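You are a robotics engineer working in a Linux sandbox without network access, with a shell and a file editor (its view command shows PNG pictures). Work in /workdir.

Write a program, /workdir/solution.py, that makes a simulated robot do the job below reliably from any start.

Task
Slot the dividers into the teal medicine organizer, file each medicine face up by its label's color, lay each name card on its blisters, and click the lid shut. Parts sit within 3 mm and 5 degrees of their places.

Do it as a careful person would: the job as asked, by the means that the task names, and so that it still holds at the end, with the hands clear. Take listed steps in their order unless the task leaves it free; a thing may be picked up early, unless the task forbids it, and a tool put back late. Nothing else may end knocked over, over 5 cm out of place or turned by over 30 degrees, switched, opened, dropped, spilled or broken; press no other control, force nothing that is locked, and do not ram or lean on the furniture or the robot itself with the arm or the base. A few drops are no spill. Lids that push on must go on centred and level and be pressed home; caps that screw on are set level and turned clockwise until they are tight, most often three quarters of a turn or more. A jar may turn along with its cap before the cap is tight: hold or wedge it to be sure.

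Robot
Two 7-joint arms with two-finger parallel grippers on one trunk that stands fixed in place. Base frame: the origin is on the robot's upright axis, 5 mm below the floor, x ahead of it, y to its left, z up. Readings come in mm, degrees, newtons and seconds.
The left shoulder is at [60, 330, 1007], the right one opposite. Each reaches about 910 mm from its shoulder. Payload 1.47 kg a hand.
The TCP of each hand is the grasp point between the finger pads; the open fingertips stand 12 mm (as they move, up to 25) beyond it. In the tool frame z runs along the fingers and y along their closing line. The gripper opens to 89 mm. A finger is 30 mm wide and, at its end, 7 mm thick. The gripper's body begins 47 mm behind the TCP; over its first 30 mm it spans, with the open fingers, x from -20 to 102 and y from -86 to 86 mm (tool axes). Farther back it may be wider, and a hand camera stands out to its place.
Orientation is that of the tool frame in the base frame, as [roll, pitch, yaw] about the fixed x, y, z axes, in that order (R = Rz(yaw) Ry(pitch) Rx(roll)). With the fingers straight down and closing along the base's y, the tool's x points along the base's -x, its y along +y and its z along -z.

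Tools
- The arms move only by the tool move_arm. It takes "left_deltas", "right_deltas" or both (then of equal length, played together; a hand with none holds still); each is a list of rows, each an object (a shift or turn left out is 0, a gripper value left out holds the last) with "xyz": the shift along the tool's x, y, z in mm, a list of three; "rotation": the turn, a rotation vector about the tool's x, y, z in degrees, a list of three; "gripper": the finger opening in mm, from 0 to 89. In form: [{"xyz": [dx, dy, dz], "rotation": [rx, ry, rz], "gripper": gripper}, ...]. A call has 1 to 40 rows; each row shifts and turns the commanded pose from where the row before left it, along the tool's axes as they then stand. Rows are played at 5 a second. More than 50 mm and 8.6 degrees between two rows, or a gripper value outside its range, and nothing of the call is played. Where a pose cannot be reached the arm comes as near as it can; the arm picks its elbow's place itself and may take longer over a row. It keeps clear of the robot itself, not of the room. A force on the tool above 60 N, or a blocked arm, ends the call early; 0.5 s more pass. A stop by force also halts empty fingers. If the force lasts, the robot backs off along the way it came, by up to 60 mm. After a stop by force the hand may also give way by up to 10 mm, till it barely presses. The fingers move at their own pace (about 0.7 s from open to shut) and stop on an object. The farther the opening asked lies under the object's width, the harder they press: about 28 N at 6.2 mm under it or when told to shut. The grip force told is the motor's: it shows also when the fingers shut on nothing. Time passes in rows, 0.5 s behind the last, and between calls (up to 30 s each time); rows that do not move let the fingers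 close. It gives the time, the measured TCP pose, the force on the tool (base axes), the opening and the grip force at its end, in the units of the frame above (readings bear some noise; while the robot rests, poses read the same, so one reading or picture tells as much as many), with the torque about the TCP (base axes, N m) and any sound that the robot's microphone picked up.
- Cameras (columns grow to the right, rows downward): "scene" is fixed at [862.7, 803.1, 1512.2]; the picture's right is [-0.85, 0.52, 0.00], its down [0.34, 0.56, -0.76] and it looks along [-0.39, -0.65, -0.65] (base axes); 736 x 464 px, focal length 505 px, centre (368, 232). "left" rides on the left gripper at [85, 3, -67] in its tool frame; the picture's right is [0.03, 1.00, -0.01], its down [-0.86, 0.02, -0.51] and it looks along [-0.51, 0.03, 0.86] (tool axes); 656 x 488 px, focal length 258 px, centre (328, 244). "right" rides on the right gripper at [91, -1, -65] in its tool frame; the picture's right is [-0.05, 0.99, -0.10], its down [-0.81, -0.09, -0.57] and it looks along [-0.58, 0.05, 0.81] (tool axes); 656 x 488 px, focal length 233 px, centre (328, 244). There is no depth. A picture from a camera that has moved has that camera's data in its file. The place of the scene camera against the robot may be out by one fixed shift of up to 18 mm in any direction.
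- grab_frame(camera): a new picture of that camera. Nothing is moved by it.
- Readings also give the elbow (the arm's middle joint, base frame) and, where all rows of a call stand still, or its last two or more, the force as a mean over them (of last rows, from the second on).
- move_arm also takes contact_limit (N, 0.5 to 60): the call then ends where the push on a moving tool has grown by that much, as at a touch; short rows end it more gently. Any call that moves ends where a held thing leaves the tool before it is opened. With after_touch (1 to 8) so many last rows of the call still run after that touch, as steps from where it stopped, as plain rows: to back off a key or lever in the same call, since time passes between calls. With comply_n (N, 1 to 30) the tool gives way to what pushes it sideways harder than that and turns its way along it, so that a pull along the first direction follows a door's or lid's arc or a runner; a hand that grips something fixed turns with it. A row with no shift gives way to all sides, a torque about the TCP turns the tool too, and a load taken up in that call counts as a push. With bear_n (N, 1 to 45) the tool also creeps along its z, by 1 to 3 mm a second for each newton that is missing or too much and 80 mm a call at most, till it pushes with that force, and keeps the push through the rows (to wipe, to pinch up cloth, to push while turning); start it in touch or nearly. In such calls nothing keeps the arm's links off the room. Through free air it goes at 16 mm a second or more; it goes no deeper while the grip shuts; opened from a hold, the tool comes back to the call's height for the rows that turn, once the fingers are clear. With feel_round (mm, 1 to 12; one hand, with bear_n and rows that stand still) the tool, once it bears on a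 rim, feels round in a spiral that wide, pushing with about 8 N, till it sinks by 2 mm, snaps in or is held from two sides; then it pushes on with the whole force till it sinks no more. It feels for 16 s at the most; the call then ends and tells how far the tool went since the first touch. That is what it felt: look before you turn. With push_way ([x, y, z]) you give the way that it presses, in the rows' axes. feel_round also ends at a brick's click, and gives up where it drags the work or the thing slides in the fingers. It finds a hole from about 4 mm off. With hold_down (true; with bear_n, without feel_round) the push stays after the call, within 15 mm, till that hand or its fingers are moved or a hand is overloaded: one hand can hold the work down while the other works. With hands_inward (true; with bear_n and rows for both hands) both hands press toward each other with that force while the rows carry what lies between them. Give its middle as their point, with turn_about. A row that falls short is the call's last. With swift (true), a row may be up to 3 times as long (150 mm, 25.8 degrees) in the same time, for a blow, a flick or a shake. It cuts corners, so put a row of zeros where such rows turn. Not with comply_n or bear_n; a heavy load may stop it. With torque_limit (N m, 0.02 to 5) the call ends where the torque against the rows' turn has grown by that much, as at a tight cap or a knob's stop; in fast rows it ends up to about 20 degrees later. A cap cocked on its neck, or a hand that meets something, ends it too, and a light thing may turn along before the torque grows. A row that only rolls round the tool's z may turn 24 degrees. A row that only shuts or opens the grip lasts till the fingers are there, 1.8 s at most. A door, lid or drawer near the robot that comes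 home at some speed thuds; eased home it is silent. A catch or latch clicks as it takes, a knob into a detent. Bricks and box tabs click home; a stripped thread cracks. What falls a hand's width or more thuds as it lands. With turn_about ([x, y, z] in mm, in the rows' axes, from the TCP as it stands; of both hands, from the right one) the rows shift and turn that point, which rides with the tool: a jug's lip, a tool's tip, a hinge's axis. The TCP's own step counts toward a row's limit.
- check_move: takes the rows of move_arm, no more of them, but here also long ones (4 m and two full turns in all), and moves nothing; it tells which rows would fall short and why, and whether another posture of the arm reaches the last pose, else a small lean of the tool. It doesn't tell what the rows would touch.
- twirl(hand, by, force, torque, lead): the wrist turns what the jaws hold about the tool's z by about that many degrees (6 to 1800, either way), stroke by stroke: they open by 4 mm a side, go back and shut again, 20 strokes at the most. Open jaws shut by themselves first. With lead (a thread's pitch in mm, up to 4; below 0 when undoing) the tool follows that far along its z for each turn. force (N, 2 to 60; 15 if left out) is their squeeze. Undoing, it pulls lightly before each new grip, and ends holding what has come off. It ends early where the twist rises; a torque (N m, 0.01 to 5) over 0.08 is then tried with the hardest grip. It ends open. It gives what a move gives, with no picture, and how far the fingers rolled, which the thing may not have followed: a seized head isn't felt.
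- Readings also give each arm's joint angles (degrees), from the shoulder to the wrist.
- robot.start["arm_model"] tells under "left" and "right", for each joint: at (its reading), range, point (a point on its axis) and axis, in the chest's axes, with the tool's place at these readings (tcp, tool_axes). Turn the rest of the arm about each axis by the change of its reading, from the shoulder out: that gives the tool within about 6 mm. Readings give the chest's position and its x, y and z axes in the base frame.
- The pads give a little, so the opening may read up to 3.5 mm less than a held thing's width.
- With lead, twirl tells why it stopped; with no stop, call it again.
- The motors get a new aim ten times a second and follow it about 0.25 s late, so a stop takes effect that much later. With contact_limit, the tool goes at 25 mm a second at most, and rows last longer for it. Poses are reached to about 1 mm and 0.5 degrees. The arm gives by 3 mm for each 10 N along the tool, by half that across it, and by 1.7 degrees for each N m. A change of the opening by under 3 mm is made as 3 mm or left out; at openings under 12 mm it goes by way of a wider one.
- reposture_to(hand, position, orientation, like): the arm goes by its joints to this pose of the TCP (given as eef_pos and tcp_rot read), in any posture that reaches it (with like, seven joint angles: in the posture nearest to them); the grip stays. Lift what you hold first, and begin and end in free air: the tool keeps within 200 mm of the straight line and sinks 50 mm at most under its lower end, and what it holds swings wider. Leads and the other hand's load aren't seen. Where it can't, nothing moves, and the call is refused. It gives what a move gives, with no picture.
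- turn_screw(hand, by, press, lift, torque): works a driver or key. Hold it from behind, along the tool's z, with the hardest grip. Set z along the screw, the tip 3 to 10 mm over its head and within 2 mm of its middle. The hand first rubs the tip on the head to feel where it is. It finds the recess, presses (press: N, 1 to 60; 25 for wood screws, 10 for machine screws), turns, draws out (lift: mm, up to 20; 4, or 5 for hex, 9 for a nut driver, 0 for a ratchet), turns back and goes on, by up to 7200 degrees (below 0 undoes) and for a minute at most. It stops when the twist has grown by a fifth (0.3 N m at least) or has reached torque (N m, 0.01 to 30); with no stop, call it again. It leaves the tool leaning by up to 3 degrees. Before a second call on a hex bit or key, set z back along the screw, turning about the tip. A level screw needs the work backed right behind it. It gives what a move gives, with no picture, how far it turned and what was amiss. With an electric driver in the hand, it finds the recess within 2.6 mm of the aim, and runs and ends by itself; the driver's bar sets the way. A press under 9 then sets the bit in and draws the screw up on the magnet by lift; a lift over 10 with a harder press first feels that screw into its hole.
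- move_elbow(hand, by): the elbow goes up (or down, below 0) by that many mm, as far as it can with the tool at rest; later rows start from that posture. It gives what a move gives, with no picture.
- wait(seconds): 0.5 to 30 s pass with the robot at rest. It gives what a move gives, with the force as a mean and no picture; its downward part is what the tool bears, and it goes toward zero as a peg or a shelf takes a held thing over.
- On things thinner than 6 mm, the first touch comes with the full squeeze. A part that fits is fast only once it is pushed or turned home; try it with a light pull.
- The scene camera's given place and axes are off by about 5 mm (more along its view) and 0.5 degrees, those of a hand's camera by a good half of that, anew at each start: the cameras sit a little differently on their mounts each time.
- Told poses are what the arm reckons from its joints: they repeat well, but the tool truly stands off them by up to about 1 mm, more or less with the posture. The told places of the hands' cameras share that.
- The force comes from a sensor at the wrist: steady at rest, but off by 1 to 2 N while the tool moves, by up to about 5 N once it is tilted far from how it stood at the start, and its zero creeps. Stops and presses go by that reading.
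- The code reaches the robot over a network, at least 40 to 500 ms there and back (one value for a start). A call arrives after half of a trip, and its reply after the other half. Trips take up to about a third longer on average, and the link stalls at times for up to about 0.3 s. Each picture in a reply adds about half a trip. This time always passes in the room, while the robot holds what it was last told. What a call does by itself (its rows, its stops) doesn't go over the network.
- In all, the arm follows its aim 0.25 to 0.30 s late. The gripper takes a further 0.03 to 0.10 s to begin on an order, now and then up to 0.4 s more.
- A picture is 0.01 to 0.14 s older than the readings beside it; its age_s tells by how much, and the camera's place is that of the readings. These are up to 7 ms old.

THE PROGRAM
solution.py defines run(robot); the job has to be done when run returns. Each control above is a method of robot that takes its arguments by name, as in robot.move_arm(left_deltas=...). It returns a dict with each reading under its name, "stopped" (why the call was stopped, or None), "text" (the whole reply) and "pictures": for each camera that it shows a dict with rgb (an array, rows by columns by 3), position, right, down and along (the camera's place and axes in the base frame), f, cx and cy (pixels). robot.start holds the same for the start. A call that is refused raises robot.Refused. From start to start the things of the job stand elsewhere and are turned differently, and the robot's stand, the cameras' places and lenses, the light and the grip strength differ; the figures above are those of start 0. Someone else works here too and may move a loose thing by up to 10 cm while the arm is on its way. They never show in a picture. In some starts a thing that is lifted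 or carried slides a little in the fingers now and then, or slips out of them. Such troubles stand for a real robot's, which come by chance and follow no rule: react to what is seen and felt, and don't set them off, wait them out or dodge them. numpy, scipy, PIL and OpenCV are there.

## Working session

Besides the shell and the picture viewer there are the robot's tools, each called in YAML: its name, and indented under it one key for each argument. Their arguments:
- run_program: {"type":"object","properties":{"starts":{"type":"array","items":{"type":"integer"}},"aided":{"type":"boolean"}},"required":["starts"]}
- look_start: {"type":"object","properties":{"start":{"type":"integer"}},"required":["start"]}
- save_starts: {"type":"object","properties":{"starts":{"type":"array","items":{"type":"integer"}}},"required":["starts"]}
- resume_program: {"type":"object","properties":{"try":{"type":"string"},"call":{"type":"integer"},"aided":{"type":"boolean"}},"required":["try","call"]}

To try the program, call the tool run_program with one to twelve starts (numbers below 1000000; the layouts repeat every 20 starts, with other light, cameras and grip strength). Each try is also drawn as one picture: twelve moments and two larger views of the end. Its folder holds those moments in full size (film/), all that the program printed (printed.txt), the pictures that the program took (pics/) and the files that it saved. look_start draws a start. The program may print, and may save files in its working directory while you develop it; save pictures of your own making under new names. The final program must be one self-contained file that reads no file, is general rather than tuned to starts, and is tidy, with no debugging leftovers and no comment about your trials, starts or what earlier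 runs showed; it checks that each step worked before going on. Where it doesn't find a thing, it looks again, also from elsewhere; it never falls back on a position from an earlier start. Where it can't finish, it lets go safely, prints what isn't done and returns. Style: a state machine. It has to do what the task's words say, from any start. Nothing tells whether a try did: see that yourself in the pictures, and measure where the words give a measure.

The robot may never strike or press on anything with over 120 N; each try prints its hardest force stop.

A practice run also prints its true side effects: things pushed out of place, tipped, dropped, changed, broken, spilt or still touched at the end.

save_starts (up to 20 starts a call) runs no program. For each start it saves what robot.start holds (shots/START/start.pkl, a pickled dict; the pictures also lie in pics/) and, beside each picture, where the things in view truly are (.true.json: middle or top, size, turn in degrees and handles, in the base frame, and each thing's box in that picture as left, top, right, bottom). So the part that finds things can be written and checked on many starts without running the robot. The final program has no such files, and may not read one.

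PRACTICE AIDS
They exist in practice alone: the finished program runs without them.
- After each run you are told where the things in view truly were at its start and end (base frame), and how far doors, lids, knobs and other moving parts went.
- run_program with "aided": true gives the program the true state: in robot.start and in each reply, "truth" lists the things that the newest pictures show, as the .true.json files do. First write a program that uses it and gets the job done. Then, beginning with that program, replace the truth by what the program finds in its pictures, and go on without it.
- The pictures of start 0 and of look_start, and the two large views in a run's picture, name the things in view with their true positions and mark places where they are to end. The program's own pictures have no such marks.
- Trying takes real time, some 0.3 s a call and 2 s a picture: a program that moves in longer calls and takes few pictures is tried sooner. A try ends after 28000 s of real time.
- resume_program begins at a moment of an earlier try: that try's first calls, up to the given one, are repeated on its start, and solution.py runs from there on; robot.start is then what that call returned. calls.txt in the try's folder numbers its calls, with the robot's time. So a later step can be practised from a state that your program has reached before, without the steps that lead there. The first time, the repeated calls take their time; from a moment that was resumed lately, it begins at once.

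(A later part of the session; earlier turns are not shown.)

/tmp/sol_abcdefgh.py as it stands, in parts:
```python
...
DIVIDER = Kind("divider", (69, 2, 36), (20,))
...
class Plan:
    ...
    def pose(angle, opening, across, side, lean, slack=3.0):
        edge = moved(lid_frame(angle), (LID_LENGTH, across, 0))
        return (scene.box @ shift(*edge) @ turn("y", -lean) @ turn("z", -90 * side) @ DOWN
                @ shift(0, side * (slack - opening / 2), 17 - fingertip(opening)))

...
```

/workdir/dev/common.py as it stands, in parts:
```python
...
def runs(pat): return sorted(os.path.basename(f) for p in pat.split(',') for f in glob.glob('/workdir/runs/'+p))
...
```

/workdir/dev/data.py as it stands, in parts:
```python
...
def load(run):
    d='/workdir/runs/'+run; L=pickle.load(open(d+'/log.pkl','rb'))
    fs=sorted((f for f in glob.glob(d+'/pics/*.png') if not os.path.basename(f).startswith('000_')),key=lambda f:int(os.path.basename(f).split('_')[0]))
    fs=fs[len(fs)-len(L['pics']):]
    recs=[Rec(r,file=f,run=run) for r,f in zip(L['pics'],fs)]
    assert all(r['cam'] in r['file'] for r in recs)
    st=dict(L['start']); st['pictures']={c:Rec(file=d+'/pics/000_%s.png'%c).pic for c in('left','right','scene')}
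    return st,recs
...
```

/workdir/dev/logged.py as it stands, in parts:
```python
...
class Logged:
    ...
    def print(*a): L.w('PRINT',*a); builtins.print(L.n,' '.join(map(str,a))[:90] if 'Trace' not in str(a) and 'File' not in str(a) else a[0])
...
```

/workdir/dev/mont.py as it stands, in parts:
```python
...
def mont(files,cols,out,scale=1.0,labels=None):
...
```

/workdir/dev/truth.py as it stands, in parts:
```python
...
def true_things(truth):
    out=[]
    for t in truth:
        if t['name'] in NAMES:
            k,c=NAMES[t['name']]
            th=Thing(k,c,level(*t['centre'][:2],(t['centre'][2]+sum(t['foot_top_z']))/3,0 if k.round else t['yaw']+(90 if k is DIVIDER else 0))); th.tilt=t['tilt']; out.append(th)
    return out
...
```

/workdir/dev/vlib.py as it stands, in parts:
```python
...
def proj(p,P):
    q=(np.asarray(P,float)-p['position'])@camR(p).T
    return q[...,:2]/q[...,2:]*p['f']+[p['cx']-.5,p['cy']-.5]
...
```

```bash
cd /workdir && cat dev/src/c_arm.py dev/src/d_planner.py
```

```text
# --------------------------------------------------------------------------
# The arms
# --------------------------------------------------------------------------

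class Setback(Exception):
    """A step did not work; the job goes on from what is then seen."""


class Arm:
    """One arm with its gripper. Every move starts from the measured pose."""

    UPPER, FORE, HAND, OFFSET = 297.7, 351.2, 247.0, 76.0
    REACH = 644.0       # of the wrist from the shoulder
    DEAD_ZONE = 12.0    # of the last joint, to either side of the camera facing the shoulder

    def __init__(self, robot, name):
        self.robot, self.name = robot, name
        self.side = 1 if name == "left" else -1
        self.shoulder = np.add(robot.start["chest position"],
                               robot.start["arm_model"][name]["point"][0])
        self.read(robot.start)

    def read(self, reply):
        self.reply = reply
        self.pose = shift(*reply[self.name + "_eef_pos"])
        self.pose[:3, :3] = Rotation.from_euler(
            "xyz", reply[self.name + "_tcp_rot"], degrees=True).as_matrix()
        self.opening = reply[self.name + "_opening"]
        self.squeeze = reply[self.name + "_gripper_force"]

    def posture(self, pose):
        """With the elbow up: the wrist's distance, and the last joint's turn from 0 to 360."""
        along = pose[:3, 2]
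        flange = pose[:3, 3] - self.HAND * along - self.shoulder
        forearm = unit(flange * (1, 1, 0))
        for _ in range(3):
            outward = unit(forearm - (forearm @ along) * along)
            wrist = flange - self.OFFSET * outward
            reach = norm(wrist)
            bend = (reach ** 2 + self.FORE ** 2 - self.UPPER ** 2) / (2 * reach * self.FORE)
            slope = np.arcsin(wrist[2] / reach) - np.arccos(min(bend, 1)) - np.radians(12.75)
            forearm = np.cos(slope) * unit(wrist * (1, 1, 0)) + (0, 0, np.sin(slope))
        x, y, _ = -outward @ pose[:3, :3]
        return reach, self.side * np.degrees(np.arctan2(y, x)) % 360

    def strain(self, pose):
        """A cost that grows toward the arm's limits and is infinite beyond them."""
        reach, twist = self.posture(pose)
        margin = min(twist, 360 - twist)
        if not 165 < reach < self.REACH or margin < self.DEAD_ZONE:
            return np.inf
        return (max(0, reach - 615) / 8) ** 2 + (max(0, 215 - reach) / 15) ** 2 \
            + (max(0, 30 - margin) / 5) ** 2

    def azimuth(self, point):
        return np.degrees(np.arctan2(point[1] - self.shoulder[1], point[0] - self.shoulder[0]))

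    def pose_at(self, stance):
        """A stance is the tool's point, its twist against the shoulder and its lean."""
        yaw = self.azimuth(stance) + self.side * stance[3]
        return shift(*stance[:3]) @ spin((*stance[4:], 0)) @ turn("z", yaw) @ DOWN

    def stance_of(self, pose, twist=None):
        axis = np.cross((0, 0, -1), pose[:3, 2])
        lean = unit(axis) * np.degrees(np.arctan2(norm(axis), -pose[2, 2]))
        twist = self.posture(pose)[1] if twist is None else twist
        yaw = heading(spin(-lean) @ pose @ DOWN)
        twist += wrap(self.side * (yaw - self.azimuth(pose[:3, 3])) - twist)
        return np.array([*pose[:3, 3], twist, *lean[:2]])

    @property
    def stance(self):
        return self.stance_of(self.pose, self.reply[self.name + "_joint angles"][6] + 180)

    def play(self, rows, **options):
        """Plays rows; tells why they were stopped, if they were."""
        for first in range(0, len(rows), 40):
            self.read(self.robot.move_arm(**{self.name + "_deltas": rows[first:first + 40]},
                                          **options))
            if self.reply["stopped"]:
                break
        return self.reply["stopped"]

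    def follow(self, path, opening=None, step=48.0, rest=0, **options):
        rows, here = [], self.pose
        for pose in path:
            way, rotation = pose[:3, 3] - here[:3, 3], spin_of(inv(here) @ pose)
            count = int(max(norm(way) / step, norm(rotation) / 8.4)) + 1
            for i in range(count):
                axes = (here @ spin(rotation * i / count))[:3, :3]
                rows.append({"xyz": (way @ axes / count).tolist(),
                             "rotation": (rotation / count).tolist()})
            here = pose
        if opening is not None:
            rows[0]["gripper"] = float(opening)
        return self.play(rows + [{"xyz": [0, 0, 0]}] * rest, **options)

    def grip(self, *openings):
        self.play([{"gripper": float(opening)} for opening in openings] + [{"xyz": [0, 0, 0]}])


# --------------------------------------------------------------------------
# Planning
# --------------------------------------------------------------------------

STANDOFF = 62.0     # how far before a thing or a seat the hand stops to look


@dataclass
class Plan:
    """How a thing is taken and set down. hold is the tool's pose in the thing's frame."""
    cost: float
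    arm: Arm
    hold: np.ndarray
    opening: float
    pick_spin: float
    seat_spin: float

    def pick(self, pose):
        return pose @ turn("z", self.pick_spin) @ self.hold

    def place(self, seat):
        return seat @ turn("z", self.seat_spin) @ self.hold


def backed_off(tool, distance=STANDOFF):
    return tool @ shift(z=-distance)


def raised(tool, distance=STANDOFF):
    return shift(z=distance) @ tool


def release_opening(kind):
    return 14.0 if kind is DIVIDER else kind.size[1] + 3.5


def holds(kind):
    """Ways to hold a kind, leaning about the closing line, with their costs; cheapest first."""
    options = []
    offsets = (0,) if kind.round else (0, -9, 9)
    for (rank, bite), lean, offset in itertools.product(enumerate(kind.bites),
                                                        range(-40, 41, 5), offsets):
        pivot = min(bite - 1, 10)
        hold = (shift(offset, 0, kind.size[2] / 2 - bite + pivot) @ turn("y", lean) @ DOWN
                @ shift(z=pivot - fingertip(kind.size[1])))
        options.append((5 * rank + abs(lean) / 5 + (lean / 15) ** 2 + abs(offset) / 2, hold))
    return sorted(options, key=lambda option: option[0])


def crowding(gap, ample):
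    """The cost of passing something with so small a gap."""
    return np.inf if gap < 0.2 else 30 * max(0, 1 - gap / ample) ** 2


def exposure(arm, tool, scene):
    """The cost of a low camera beyond the work, where things are not measured."""
    camera = moved(inv(scene.box) @ tool, (110, 0, -60))
    beyond = camera[0] - max(HALF_DEPTH, moved(inv(scene.box), tool[:3, 3])[0] + 20)
    return max(0, beyond) / 20 * np.clip((150 - camera[2]) / 60, 0, 2)


def best_pick(arm, thing, hold, scene, obstacles, shunned):
    best = np.inf, 0, 0
    for angle in thing.kind.spins:
        tool = thing.pose @ turn("z", angle) @ hold
        way = np.array([backed_off(tool, d) for d in np.linspace(0, STANDOFF, 4)])
        cost = max(arm.strain(way[0]), arm.strain(way[-1])) + exposure(arm, tool, scene)
        cost += sum(25 for other in shunned
                    if apart(tool, other) < 15 and norm(spin_of(inv(tool) @ other)) < 18)
        for rank, margin in enumerate((18, 12, 7)):
            if cost + rank < best[0]:
                opening = thing.kind.size[1] + margin
                gap = clearance(way[:, None] @ gripper_blocks(opening), obstacles)
                best = min(best, (cost + rank + crowding(gap, 7), angle, opening))
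    return best


def best_place(arm, kind, seat, hold, obstacles):
    best = np.inf, 0
    gripper = gripper_blocks(release_opening(kind))
    for angle in kind.spins:
        tool = seat @ turn("z", angle) @ hold
        way = np.array([raised(tool, d) for d in np.linspace(0, STANDOFF, 4)])
        cost = max(arm.strain(way[0]), arm.strain(way[-1]))
        if kind is CARD and angle:
            cost += 6
        if cost < best[0]:
            best = min(best, (cost + crowding(clearance(way[:, None] @ gripper, obstacles), 5), angle))
    return best


def plan_transfer(arms, thing, seat, scene, shunned=()):
    """The best way for one hand to take a thing to a seat, or None."""
    obstacles = scene.obstacles(but=thing)
    best = None
    for (cost, hold), arm in itertools.product(holds(thing.kind), arms):
        bound = best.cost if best else np.inf
        if cost >= bound:
            break
        place_cost, seat_spin = best_place(arm, thing.kind, seat, hold, obstacles)
        if cost + place_cost < bound:
            pick_cost, pick_spin, opening = best_pick(arm, thing, hold, scene, obstacles, shunned)
            cost += place_cost + pick_cost + norm(thing.pose[:3, 3] - arm.shoulder) / 100
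            if cost < bound:
                best = Plan(cost, arm, hold, opening, pick_spin, seat_spin)
    return best


def plan_route(arm, target, movers, scene, obstacles):
    """Poses that take the hand to the target, round the lid and the last joint's dead zone."""
    ends = arm.stance, arm.stance_of(target)
    wanted = min(8, *(clearance(pose @ movers, obstacles) - 1 for pose in (arm.pose, target)))

    def detours(stance):
        outward = np.sign(moved(inv(scene.box), stance[:3])[1])
        for x, y, z in ((0, 0, 0), (0, 0, 30), (-60, 0, 0), (0, 60, 0), (-70, 60, 30),
                        (-130, 20, 0), (-30, 0, 120), (-200, 40, 20), (-60, 110, 60)):
            yield np.array([*scene.box[:3, :3] @ (x, outward * y, z), 0, 0, 0])

    best = -np.inf, None
    for leave, arrive in sorted(itertools.product(*map(detours, ends)),
                                key=lambda pair: norm(pair[0]) + norm(pair[1])):
        corners = ends[0], ends[0] + leave, ends[1] + arrive, ends[1]
        path = []
        for a, b in zip(corners, corners[1:]):
            yaw = arm.azimuth(b) - arm.azimuth(a) + arm.side * (b[3] - a[3])
            count = int(np.ceil(max(norm(b[:3] - a[:3]) / 44, norm((yaw, *(b - a)[4:])) / 7.2)))
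            path += [arm.pose_at(stance) for stance in np.linspace(a, b, count + 1)[1:]]
        path = path or [target]
        if all(160 < arm.posture(pose)[0] < arm.REACH + 2 for pose in path):
            gap = clearance(np.array(path)[:, None] @ movers, obstacles)
            if gap >= wanted:
                return path
            best = max(best, (gap, path), key=lambda option: option[0])
    if best[0] < 1:
        raise Setback(f"the {arm.name} hand finds no clear way")
    return best[1]


def plan_swing(arms, scene):
    """An arm and its poses for taking the lid's edge between the fingers and leading it down.

    The poses are: over the edge, astride it, with the lid nearly upright, the same with
    the fingers narrowed to a loose cage, and from there along the lid's arc.
    """
    def pose(angle, opening, across, side, lean, slack=3.0):
        edge = moved(lid_frame(angle), (LID_LENGTH, across, 0))
        return (scene.box @ shift(*edge) @ turn("y", -lean) @ turn("z", -90 * side) @ DOWN
                @ shift(0, side * (slack - opening / 2), 17 - fingertip(opening)))

    best = np.inf, None, None
    upright = min(scene.lid, 104)
    for arm, across, side, lean in itertools.product(arms, (-85, -45, 45, 85), (-1, 1), range(0, 30, 5)):
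        astride = pose(scene.lid, 80, across, side, lean, slack=13)
        poses = [backed_off(astride, 36), astride, pose(upright, 80, across, side, lean),
                 pose(upright, 24, across, side, lean)]
        poses += [pose(angle, 24, across, side, np.interp(angle, (15, 85), (35, lean)),
                       np.interp(angle, (60, 100), (18, 3)))
                  for angle in np.linspace(upright, 14, 16)[1:]]
        cost = max(map(arm.strain, poses)) + lean + abs(across) / 40 \
            + abs(arm.posture(astride)[1] - arm.stance[3]) / 90 + apart(arm.pose, astride) / 200
        if cost < best[0]:
            best = cost, arm, poses
    if best[1] is None:
        raise Setback("the lid's edge is out of reach")
    return best[1:]
```

```bash
cd /workdir && cat dev/src/h_job.py dev/truth.py dev/aided.py dev/logged.py dev/data.py dev/common.py dev/build.py
```

```text
# --------------------------------------------------------------------------
# The job, as a state machine
# --------------------------------------------------------------------------

class State(enum.Enum):
    """Each value names the method of Job that does the step and gives the next state."""
    SURVEY = "survey"
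    CHOOSE = "choose"
    APPROACH = "approach"
    GRASP = "grasp"
    CARRY = "carry"
    PLACE = "place"
    CHECK = "check"
    SWING_LID = "swing_lid"
    LATCH = "latch"
    RECOVER = "recover"
    RETIRE = "retire"
    END = "end"


class Job:
    MAX_TRIES = 2

    def __init__(self, robot):
        self.robot = robot
        self.arms = [Arm(robot, "left"), Arm(robot, "right")]
        self.eyes = {arm: Eye(robot, arm) for arm in self.arms}
        self.scene = Scene()
        self.arm = self.errand = self.thing = self.plan = None
        self.holding = self.latched = False
        self.shunned = []

    def run(self):
        state = State.SURVEY
        while state is not State.END:
            try:
                state = getattr(self, state.value)()
            except (Setback, self.robot.Refused) as setback:
                print(f"{state.value}: {setback}")
                state = {State.RETIRE: State.END, State.RECOVER: State.RETIRE, State.SWING_LID: State.RETIRE, State.LATCH: State.RETIRE,
                         State.SURVEY: State.RETIRE}.get(state, State.RECOVER)

    # ---- moving and looking

    def travel(self, target, opening=None):
        """Takes the working hand through free air to the target."""
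        arm = self.arm
        movers = [*gripper_blocks(arm.opening)]
        if opening is not None:
            movers += [*gripper_blocks(opening)]
        if self.holding:
            movers.append(inv(self.plan.hold) @ self.thing.kind.block)
        obstacles = self.scene.obstacles(but=self.thing if self.holding else None)
        path = plan_route(arm, target, np.array(movers), self.scene, obstacles)
        stopped = arm.follow(path, opening, rest=1)
        if stopped or apart(arm.pose, target) > 10:
            raise Setback(stopped or f"the {arm.name} hand fell short")

    def park(self, arm):
        target = arm.pose_at(np.array([*arm.shoulder[:2] + (240, 210 * arm.side),
                                       self.scene.counter + 260, np.clip(arm.stance[3], 60, 300), 0, 0]))
        if apart(arm.pose, target) > 30:
            self.arm = arm
            self.travel(target)

    def use(self, arm):
        for other in self.arms:
            if other is not arm:
                self.park(other)
        self.arm = arm

    def look(self):
        return self.eyes[self.arm].look()

    def vantage(self, arm, point, distance, twist):
        """A pose whose fingers point at the point, leaning no more than the reach asks for."""
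        obstacles, gripper = self.scene.obstacles(), gripper_blocks(89)
        axis = turn("z", arm.azimuth(point) - 90)[:2, 0]
        for lean, extra in itertools.product(range(0, 50, 5), (0, 40, 80)):
            pose = backed_off(arm.pose_at(np.array([*point, twist, *axis * lean])), distance + extra)
            if arm.strain(pose) < 4 and clearance(pose @ gripper, obstacles) > 15:
                return pose
        return None

    # ---- states

    def survey(self):
        scene = self.scene
        scene.box = find_box([eye.first for eye in self.eyes.values()])
        views = []
        for arm in self.arms:
            self.use(arm)
            spots = [(20, 0, 150, 45), (30, 230 * arm.side, 190, 45), (60, 330 * arm.side, 190, 100)]
            for x, y, distance, twist in spots:
                self.travel(self.vantage(arm, moved(scene.box, (x, y, 0)), distance, twist), 89)
                views.append(self.look())
        scene.box = find_box(views)
        scene.things = true_things(views[-1].truth)
        scene.errands = true_errands()
        scene.lid = 122
        return State.CHOOSE

    def choose(self):
        scene = self.scene
        waiting = [e for e in scene.errands if not e.done and e.tries < self.MAX_TRIES]
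        if not waiting:
            return State.SWING_LID
        options = []
        for errand in waiting:
            things = [t for t in scene.things if (t.kind, t.colour) == (errand.kind, errand.colour)]
            if errand.stage != waiting[0].stage or errand.kind is DIVIDER and options:
                continue
            quarters = (0, 90) if errand.kind is CARTON else (0,)
            for thing, quarter in itertools.product(things, quarters):
                seat = errand.seat @ turn("z", quarter)
                plan = plan_transfer(self.arms, thing, scene.box @ seat, scene, self.shunned)
                if plan:
                    options.append((plan, errand, thing, seat))
        if not options:
            waiting[0].tries += 1
            return State.CHOOSE
        self.plan, self.errand, self.thing, self.errand.seat = min(
            options, key=lambda o: o[0].cost + 20 * (o[0].arm is not self.arm))
        return State.APPROACH

    def approach(self):
        plan, thing = self.plan, self.thing
        self.use(plan.arm)
        expected = thing.pose
        self.travel(backed_off(plan.pick(expected)), plan.opening)
        pose = fit_thing(self.look(), thing.kind, thing.colour, expected, self.scene)
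        if pose is None:
            raise Setback(f"the {self.errand} is not where it was")
        thing.pose = pose
        if apart(pose, expected) > 6 or abs(heading(inv(expected) @ pose)) > 8:
            return State.CHOOSE
        return State.GRASP

    def grasp(self):
        arm, kind = self.arm, self.thing.kind
        tool = self.plan.pick(self.thing.pose)
        if arm.follow([backed_off(tool, STANDOFF - 15), tool], step=5, contact_limit=4):
            self.shunned.append(tool)
            raise Setback(f"the hand met something on its way to the {self.errand}")
        width = kind.size[1]
        if kind.gentle:
            for opening in np.arange(width - 0.55, width - 2.5, -0.2):
                arm.grip(opening + 4, opening)
                if arm.squeeze >= kind.gentle:
                    break
        else:
            arm.grip(max(0, width - 2))
        if arm.squeeze < 1 or abs(arm.opening - width) > (1.2 if kind is DIVIDER else 3):
            raise Setback(f"the fingers missed the {self.errand}")
        self.holding = True
        stopped = arm.follow([backed_off(arm.pose, 5), backed_off(arm.pose, 15), backed_off(arm.pose)], step=25)
        if stopped:
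            raise Setback(stopped)
        return State.CARRY

    def carry(self):
        scene = self.scene
        tool = self.plan.place(scene.box @ self.errand.seat)
        self.travel(raised(tool))
        scene.box = fit_box(self.look(), scene)
        if apart(self.plan.place(scene.box @ self.errand.seat), tool) > 6:
            return State.CARRY
        return State.PLACE

    def place(self):
        arm, kind = self.arm, self.thing.kind
        tool = self.plan.place(self.scene.box @ self.errand.seat)
        arm.follow([raised(tool, 45)], step=10)
        arm.follow([raised(tool, 42), tool], step=5, contact_limit=7 if kind is DIVIDER else 4)
        if arm.pose[2, 3] - tool[2, 3] > 10:
            self.look()
            arm.follow([raised(arm.pose, 30)], step=10)
            self.errand.tries += 0.5
            if self.errand.tries < 2:
                return State.CARRY
            raise Setback(f"the {self.errand} did not go down to its seat")
        arm.grip(release_opening(kind))
        self.holding = False
        self.scene.things.remove(self.thing)
        self.errand.done = True
        arm.follow([raised(arm.pose, d) for d in (4, 12, 26, STANDOFF)], rest=1)
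        return State.CHECK

    def check(self):
        self.look()
        return State.CHOOSE

    def recover(self):
        arm = self.arm
        self.errand.tries += 1
        self.look()
        arm.grip(min(89, self.thing.kind.size[1] + 6))
        self.holding = False
        arm.follow([raised(arm.pose, max(0, self.scene.counter + 130 - arm.pose[2, 3]))], step=15)
        arm.grip(89)
        view = self.look()
        self.scene.box = fit_box(view, self.scene)
        self.scene.things = [t for t in true_things(view.truth) if t.tilt < 10
                             and (np.abs(moved(inv(self.scene.box), t.pose[:3, 3])[:2]) > (HALF_DEPTH, HALF_WIDTH)).any()]
        return State.CHOOSE

    def swing_lid(self):
        scene = self.scene
        arm, poses = plan_swing(self.arms, scene)
        self.use(arm)
        self.travel(poses[0], 80)
        scene.box = fit_box(self.look(), scene)
        arm, poses = plan_swing([arm], scene)
        self.travel(poses[0])
        for path, opening in ((poses[1:3], 80), (poses[3:4], 24), (poses[4:], 24)):
            stopped = arm.follow(path, opening, step=5, contact_limit=6)
            self.look()
            if stopped:
                raise Setback(stopped)
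        arm.follow([backed_off(arm.pose, 45)], step=6)
        scene.lid = 3
        return State.LATCH

    def latch(self):
        scene, arm = self.scene, self.arm
        def pressing():
            return arm.pose_at(np.array([*moved(scene.box, (-64, 0, 44 + fingertip(0))), twist, 0, 0]))
        twist = np.clip(arm.stance[3], 40, 320)
        self.travel(raised(pressing(), 80), 0)
        scene.box = fit_box(self.look(), scene)
        arm.follow([raised(pressing(), 25)])
        arm.follow([raised(pressing(), -3)], step=2, contact_limit=3)
        for force in (15, 25, 35, 45):
            arm.play([{"xyz": [0, 0, 0]}] * 6, bear_n=force)
            if "click" in arm.reply["text"]:
                break
        arm.follow([raised(arm.pose, 30)], step=10)
        arm.follow([raised(pressing(), 12), raised(pressing(), -4)], step=2, contact_limit=3)
        self.latched = arm.pose[2, 3] - pressing()[2, 3] < 3
        arm.follow([raised(arm.pose, 100)], rest=1)
        self.look()
        return State.RETIRE

    def retire(self):
        for arm in self.arms:
            self.park(arm)
        undone = [str(e) for e in self.scene.errands if not e.done] + ["lid"] * (not self.latched)
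        print("Not done: " + ", ".join(undone) if undone else "The organizer is filled and shut.")
        return State.END


def run(robot):
    Job(robot).run()
NAMES={'white divider':(DIVIDER,'white'),'cold and cough carton':(CARTON,'red'),'antacid tub':(TUB,'purple'),'lip gel pot':(POT,'yellow'),
 'blue blister bundle':(BUNDLE,'blue'),'green blister bundle':(BUNDLE,'green'),'pink blister bundle':(BUNDLE,'pink'),
 'cramp relief card':(CARD,'blue'),'gas relief card':(CARD,'green'),'allergy relief card':(CARD,'pink')}
TRUE_CELLS={'pink':(0,0),'green':(0,1),'blue':(0,2),'yellow':(1,0),'purple':(1,1),'red':(1,2)}
def true_box(truth):
    for t in truth:
        if t['name']=='teal medicine organizer': return level(*t['centre'][:2],(t['centre'][2]+sum(t['foot_top_z']))/3-21,t['yaw']+90)
def true_things(truth):
    out=[]
    for t in truth:
        if t['name'] in NAMES:
            k,c=NAMES[t['name']]
            th=Thing(k,c,level(*t['centre'][:2],(t['centre'][2]+sum(t['foot_top_z']))/3,0 if k.round else t['yaw']+(90 if k is DIVIDER else 0))); th.tilt=t['tilt']; out.append(th)
    return out
def true_errands():
    E=[Errand(DIVIDER,'white',shift(x,y,FLOOR+18),0) for x in ROWS[::-1] for y in SLOTS[::-1]]
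    for c,k in MEDICINES.items():
        r,col=TRUE_CELLS[c]; E.append(Errand(k,c,level(ROWS[r],COLUMNS[col],FLOOR+k.size[2]/2,-90),1))
    for c,k in MEDICINES.items():
        r,col=TRUE_CELLS[c]
        if k is BUNDLE: E.append(Errand(CARD,c,level(ROWS[r],COLUMNS[col],FLOOR+21.2+.75,-90),2))
    return E
import types
class Eye:
    def __init__(s,robot,arm): s.robot=robot; s.arm=arm; s.first=types.SimpleNamespace(truth=robot.start['truth'])
    def look(s): return types.SimpleNamespace(truth=s.robot.grab_frame(camera=s.arm.name)['truth'])
def find_box(views): return true_box(views[-1].truth)
def fit_box(view,scene):
    b=true_box(view.truth); return scene.box if b is None else b
def fit_thing(view,kind,colour,guess,scene):
    c=[t for t in true_things(view.truth) if t.kind is kind and t.colour==colour and t.tilt<10 and (np.abs(moved(inv(scene.box), t.pose[:3, 3])[:2]) > (HALF_DEPTH, HALF_WIDTH)).any()]
    if not c: return None
    p=min(c,key=lambda t:apart(t.pose,guess)).pose
    scene.box=fit_box(view,scene)
    return level(*p[:3,3],heading(guess)+wrap(heading(p)-heading(guess),180))
_survey=Job.survey
def survey(s):
    r=_survey(s); s.scene.things=true_things(s.robot.start['truth']); return r
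Job.survey=survey
import pickle, builtins, copy, traceback, time as _time
class Logged:
    def __init__(s,r):
        s.r=r; s.start=r.start; s.Refused=r.Refused; s.f=open('log.txt','w'); s.n=0; s.pics=[]; s.job=None; s.state=''
    def w(s,*a): builtins.print(*a,file=s.f,flush=True)
    def move_arm(s,**k):
        s.n+=1; l=s.r.move_arm(**k); h='left' if 'left_deltas' in k else 'right'; rows=k[h+'_deltas']
        f=lambda v:' '.join('%.1f'%x for x in v)
        s.w('%3d %5.1f %s n%-2d'%(s.n,l['time_s'],h[0],len(rows)),f(l[h+'_eef_pos']),'|',f(l[h+'_tcp_rot']),'| F',f(l[h+'_force']),'| g',f([r['gripper'] for r in rows if 'gripper' in r]),'o',l[h+'_opening'],l[h+'_gripper_force'],'el %.0f j2 %.0f j3 %.0f tw %.0f'%(l[h+'_elbow'][2],l[h+'_joint angles'][1],l[h+'_joint angles'][2],l[h+'_joint angles'][6]+180),' '.join('%s=%s'%(a[:4],b) for a,b in k.items() if 'deltas' not in a),'STOP '+l['stopped'][11:].replace('the force on the tool changed by as much as was asked','force').replace('the commanded pose is now the measured one','')[:90] if l['stopped'] else '')
        for ln in l['text'].split('\n'):
            if not ln.startswith(('time_s','left_','right_','chest','truth','stopped in')) and 'joints allow' not in ln: s.w('      TEXT',ln[:200])
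        return l
    def __getattr__(s,name):
        def call(**k):
            s.n+=1; l=getattr(s.r,name)(**k); s.w('%3d'%s.n,name,str(k)[:80],l.get('stopped')); return l
        return call
    def grab_frame(s,camera):
        s.n+=1; l=s.r.grab_frame(camera=camera); j=s.job
        s.pics.append(dict(n=s.n,cam=camera,state=s.state,truth=l.get('truth'),opening=j.arm.opening if j.arm else 89,tool=j.arm.pose if j.arm else None,holding=j.holding,hold=j.plan.hold if j.plan else None,
            errand=j.scene.errands.index(j.errand) if j.errand else None,thing=j.thing.pose if j.thing else None,box=j.scene.box,lid=j.scene.lid,
            things=[(t.kind.name,t.colour,t.pose) for t in j.scene.things],errands=[(e.kind.name,e.colour,e.seat,e.done) for e in j.scene.errands]))
        s.w('%3d pic'%s.n,camera); return l
def run(robot):
    global print
    L=Logged(robot); job=L.job=Job(L)
    def print(*a): L.w('PRINT',*a); builtins.print(L.n,' '.join(map(str,a))[:90] if 'Trace' not in str(a) and 'File' not in str(a) else a[0])
    for st in State:
        if hasattr(job,st.value):
            def wrapped(f=getattr(job,st.value),name=st.value):
                L.state=name; t=_time.process_time()
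                if name!='choose': L.w('--',name,job.errand if name=='approach' else '', 'cost %.0f lean %.0f'%(job.plan.cost,np.degrees(np.arcsin(job.plan.hold[0,2]))) if name=='approach' else '')
                return f()
            setattr(job,st.value,wrapped)
    for a in job.arms:
        def follow(path,*x,a=a,f=a.follow,**k):
            r=f(path,*x,**k); L.w('      err',np.round((inv(path[-1])@a.pose)[:3,3],1),np.round(spin_of(inv(path[-1])@a.pose),1)); return r
        a.follow=follow
    try: job.run()
    except Exception: print(traceback.format_exc()[-600:])
    finally:
        pickle.dump(dict(pics=L.pics,start={k:v for k,v in robot.start.items() if k!='pictures'}),open('log.pkl','wb'))
import pickle,glob,json,os,numpy as np
from PIL import Image
from mont import mont
class Rec(dict):
    @property
    def pic(s):
        p=json.load(open(s['file'][:-4]+'.json')); p={k:np.array(v) if isinstance(v,list) else v for k,v in p.items()}
        p['rgb']=np.array(Image.open(s['file']).convert('RGB')); return p
def load(run):
    d='/workdir/runs/'+run; L=pickle.load(open(d+'/log.pkl','rb'))
    fs=sorted((f for f in glob.glob(d+'/pics/*.png') if not os.path.basename(f).startswith('000_')),key=lambda f:int(os.path.basename(f).split('_')[0]))
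    fs=fs[len(fs)-len(L['pics']):]
    recs=[Rec(r,file=f,run=run) for r,f in zip(L['pics'],fs)]
    assert all(r['cam'] in r['file'] for r in recs)
    st=dict(L['start']); st['pictures']={c:Rec(file=d+'/pics/000_%s.png'%c).pic for c in('left','right','scene')}
    return st,recs
if __name__=='__main__':
    import sys
    ims=[];lab=[]
    for a in sys.argv[3:]:
        if '_' in a: R={r['n']:r for r in load(a)[1]}; nm=a
        else:
            n=min(k for k in R if k>=int(a)); ims.append(R[n]['file']); lab.append('%s %d %s'%(nm,n,R[n]['state']))
    mont(ims,int(sys.argv[1]),'/workdir/tmp/m.png',float(sys.argv[2]),lab)
import sys,re,glob,os,pickle,json,time,types; sys.path.insert(0,'/workdir/dev')
import build,data
from PIL import Image
from mont import mont
sol=build.module(os.environ.get('PARTS','abcdefgh')); globals().update({k:v for k,v in sol.__dict__.items() if k[0]!='_'}); exec(open('/workdir/dev/truth.py').read())
def runs(pat): return sorted(os.path.basename(f) for p in pat.split(',') for f in glob.glob('/workdir/runs/'+p))
np.set_printoptions(precision=2,suppress=True,linewidth=200)
import sys,glob
def source(parts):
    return ''.join(open(f).read() for f in sorted(glob.glob('/workdir/dev/src/*.py')) if f.split('/')[-1][0] in parts)
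def module(parts='abcdefgh'):
    import types
    m=types.ModuleType('sol'); sys.modules['sol']=m
    s=source(parts); open('/tmp/sol_%s.py'%parts,'w').write(s)
    exec(compile(s,'/tmp/sol_%s.py'%parts,'exec'),m.__dict__); return m
if __name__=='__main__':
    s=source(sys.argv[1]).rstrip()+'\n'
    for f in sys.argv[2:]: s+='\n\n'+open(f).read()
    compile(s,'s','exec'); open('/workdir/solution.py','w').write(s); print(s.count('\n'),'lines')
```

```bash
cd /workdir && cat > /tmp/l.py <<'E'
import sys; sys.path.insert(0,'/workdir/dev')
import data
st,recs=data.load('008_start101')
for r in recs: print(r['n'],r['cam'][0],r['state'],r['errand'],round(r['opening']),end=' | ')
E
python3 /tmp/l.py; cat dev/mont.py dev/vlib.py dev/ed.py; python3 dev/data.py 3 1 008_start101 1 3 5 7 10 12
```

```text
3 l survey None 89 | 5 l survey None 89 | 7 l survey None 89 | 10 r survey None 89 | 12 r survey None 89 | 14 r survey None 89 | 16 r approach 0 20 | 21 r carry 0 2 | 26 r check 0 14 | 28 r approach 1 20 | 33 r carry 1 2 | 38 r check 1 14 | 40 r approach 2 20 | 45 r carry 2 2 | 50 r check 2 14 | 52 r approach 3 20 | 57 r carry 3 2 | 62 r check 3 14 | 65 l approach 5 56 | 70 l carry 5 37 | 75 l check 5 41 | 77 l approach 6 53 | 82 l carry 6 35 | 87 l check 6 38 | 89 l approach 8 50 | 94 l carry 8 32 | 99 l check 8 36 | 101 l approach 7 50 | 106 l carry 7 32 | 111 l check 7 36 | 113 l approach 4 50 | 119 l carry 4 32 | 124 l check 4 36 | 126 l approach 9 50 | 132 l carry 9 32 | 137 l check 9 36 | 140 r approach 12 56 | 145 r carry 12 38 | 150 r check 12 42 | 152 r approach 11 56 | 159 r carry 11 38 | 164 r check 11 42 | 166 r approach 10 56 | 172 r carry 10 38 | 177 r check 10 42 | 180 l swing_lid 10 80 | 183 l swing_lid 10 80 | 185 l swing_lid 10 24 | 188 l swing_lid 10 24 | 191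 l latch 10 0 | 198 l latch 10 0 | import sys
from PIL import Image, ImageDraw
def mont(files,cols,out,scale=1.0,labels=None):
    ims=[Image.open(f).convert('RGB') if isinstance(f,str) else f for f in files]
    w=max(i.width for i in ims);h=max(i.height for i in ims)
    w=int(w*scale);h=int(h*scale)
    rows=(len(ims)+cols-1)//cols
    M=Image.new('RGB',(w*cols,h*rows))
    for k,i in enumerate(ims):
        i=i.resize((int(i.width*scale),int(i.height*scale)),Image.LANCZOS)
        d=ImageDraw.Draw(i); 
        lab=str(labels[k]) if labels else (files[k][-30:] if isinstance(files[k],str) else str(k))
        d.rectangle((0,0,6*len(lab)+4,12),fill=(0,0,0)); d.text((2,0),lab,fill=(255,255,0))
        M.paste(i,((k%cols)*w,(k//cols)*h))
    M.save(out)
if __name__=='__main__':
    mont(sys.argv[4:],int(sys.argv[2]),sys.argv[1],float(sys.argv[3]))
import numpy as np, cv2, pickle, sys
from PIL import Image
sys.path.insert(0,'/workdir/dev')
from xlib import *
from mont import mont
def camR(p):
    R=np.array([p['right'],p['down'],p['along']],float); u,_,v=np.linalg.svd(R); return u@v
def proj(p,P):
    q=(np.asarray(P,float)-p['position'])@camR(p).T
    return q[...,:2]/q[...,2:]*p['f']+[p['cx']-.5,p['cy']-.5]
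def rect(p,o,a,b,ra,rb,s):
    A=np.arange(ra[0],ra[1],1/s)+.5/s;B=np.arange(rb[0],rb[1],1/s)+.5/s
    P=np.array(o)+A[None,:,None]*np.array(a)+B[:,None,None]*np.array(b)
    uv=proj(p,P).astype(np.float32)
    return cv2.remap(p['rgb'],uv[...,0],uv[...,1],cv2.INTER_CUBIC)
def grid(im,ra,rb,s,st=10):
    im=im.copy()
    for v in range(int(np.ceil(ra[0]/st))*st,int(ra[1]),st):
        x=int((v-ra[0])*s); cv2.line(im,(x,0),(x,8),(255,255,0),1); cv2.putText(im,str(v),(x-8,20),0,.35,(255,255,0))
        for w in range(int(np.ceil(rb[0]/st))*st,int(rb[1]),st):
            cv2.circle(im,(x,int((w-rb[0])*s)),1,(255,0,0),-1)
    for v in range(int(np.ceil(rb[0]/st))*st,int(rb[1]),st):
        y=int((v-rb[0])*s); cv2.line(im,(0,y),(8,y),(255,255,0),1); cv2.putText(im,str(v),(10,y+4),0,.35,(255,255,0))
    return im
def load(r): return pickle.load(open(f'/workdir/runs/{r}/log.pkl','rb'))
def sub(p,*pairs):
    s=open(p).read()
    for a,b in zip(pairs[::2],pairs[1::2]):
        assert a in s,(p,a)
        s=s.replace(a,b)
    open(p,'w').write(s)
def between(p,a,b,new):
    s=open(p).read(); i=s.index(a); j=s.index(b,i+1) if b else len(s)
    open(p,'w').write(s[:i]+new+s[j:])
```

View /workdir/tmp/m.png

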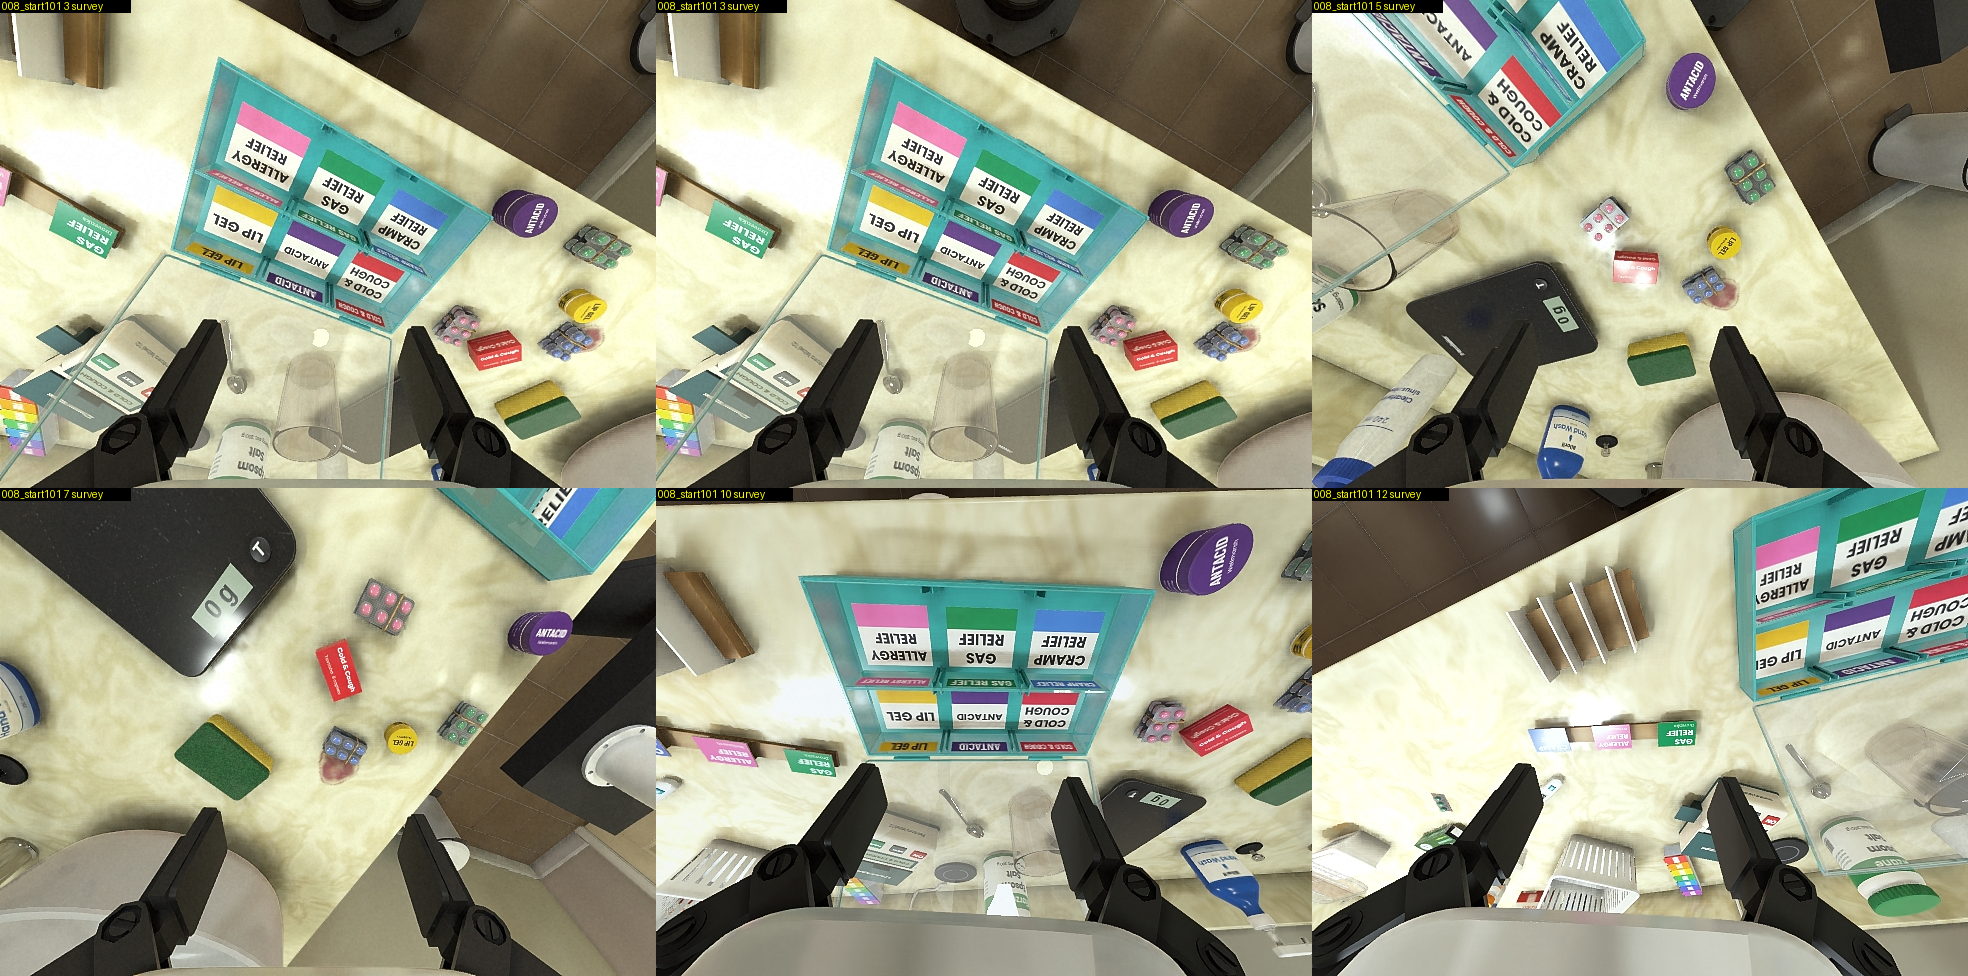

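```bash
cd /workdir && cat > /tmp/l.py <<'E'
import os; os.environ['PARTS']='abcd'
import sys; sys.path.insert(0,'/workdir/dev')
from common import *
import vlib
ims=[];lab=[]
for run in runs('007*,008*'):
    st,recs=data.load(run)
    D=[t for t in true_things(st['truth']) if t.kind is DIVIDER]
    c=np.mean([t.pose[:3,3] for t in D],0)
    p=recs[4].pic; u,v=vlib.proj(p,c).astype(int)
    im=Image.fromarray(p['rgb']).crop((u-130,v-110,u+130,v+110)).resize((390,330),Image.LANCZOS)
    ims.append(im);lab.append(run)
mont(ims,5,'/workdir/tmp/m.png',1,lab)
E
python3 /tmp/l.py
```

```text
(no output)
```

View /workdir/tmp/m.png

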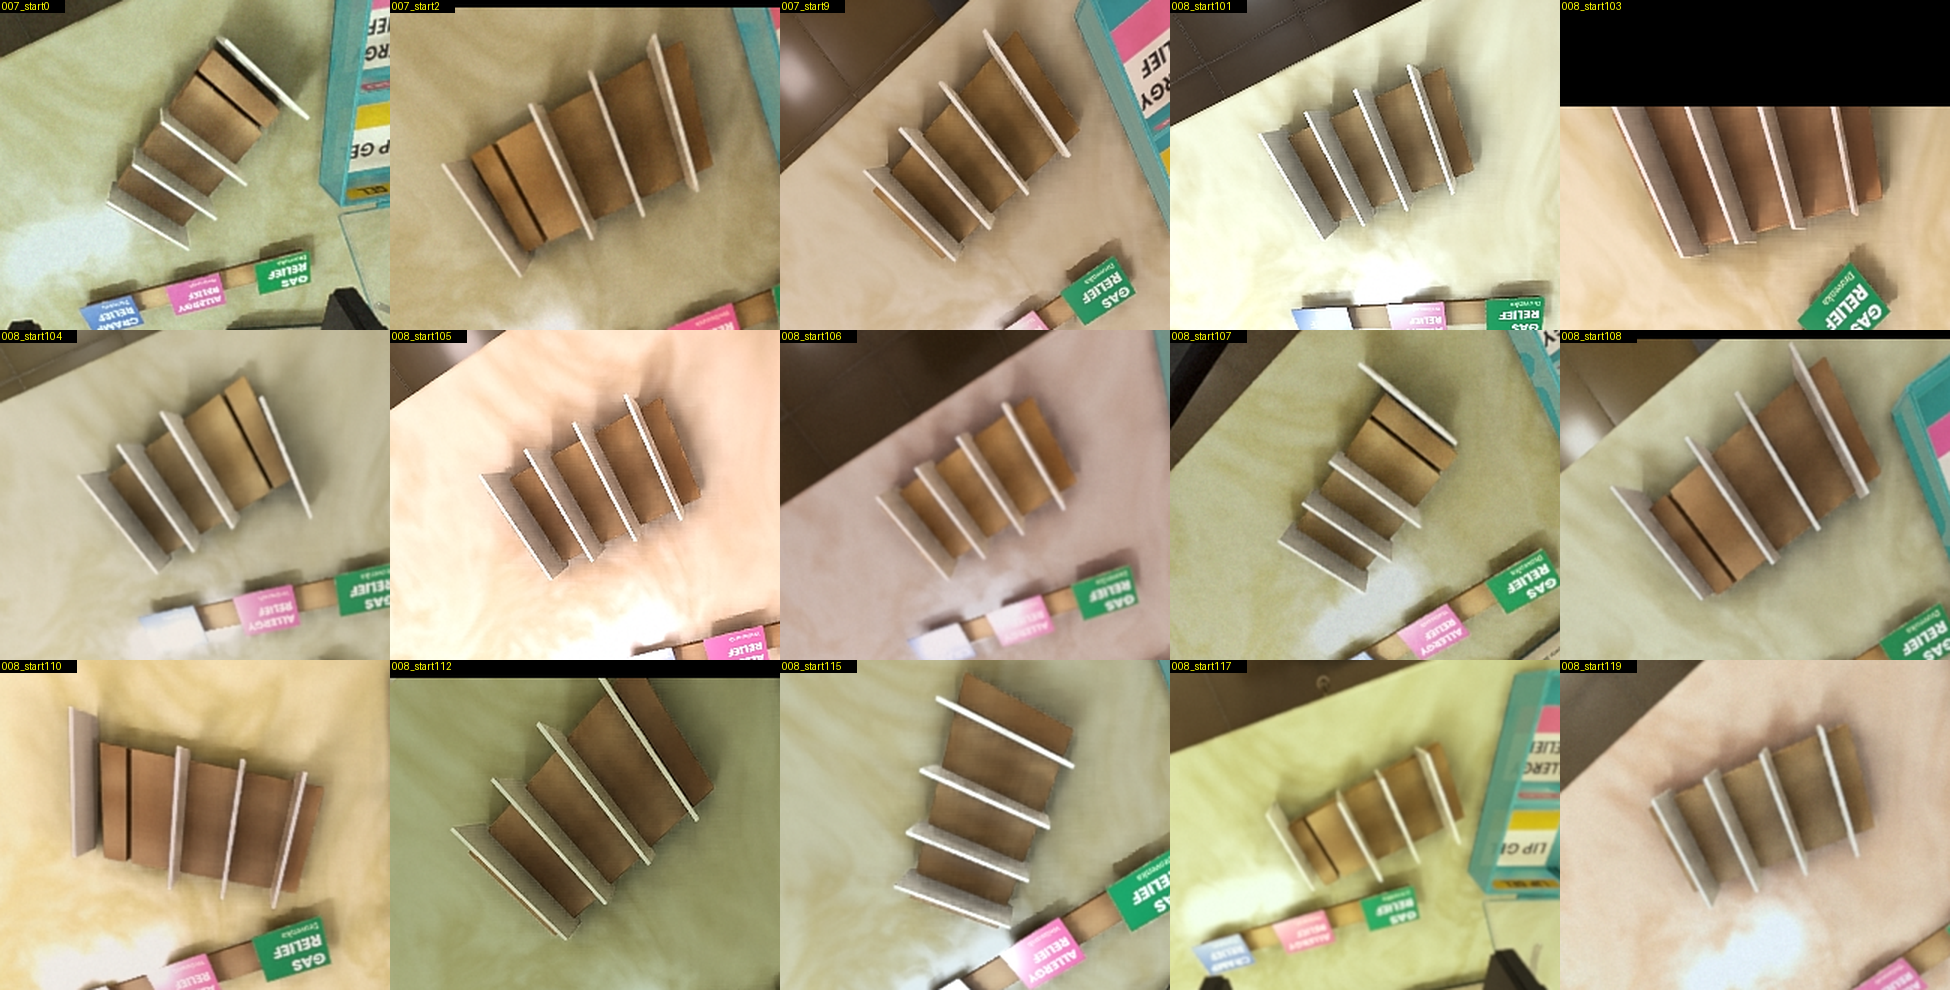

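```bash
cd /workdir && python3 dev/data.py 3 1 008_start106 16 21 57 62 94 145 
```

```text
(no output)
```

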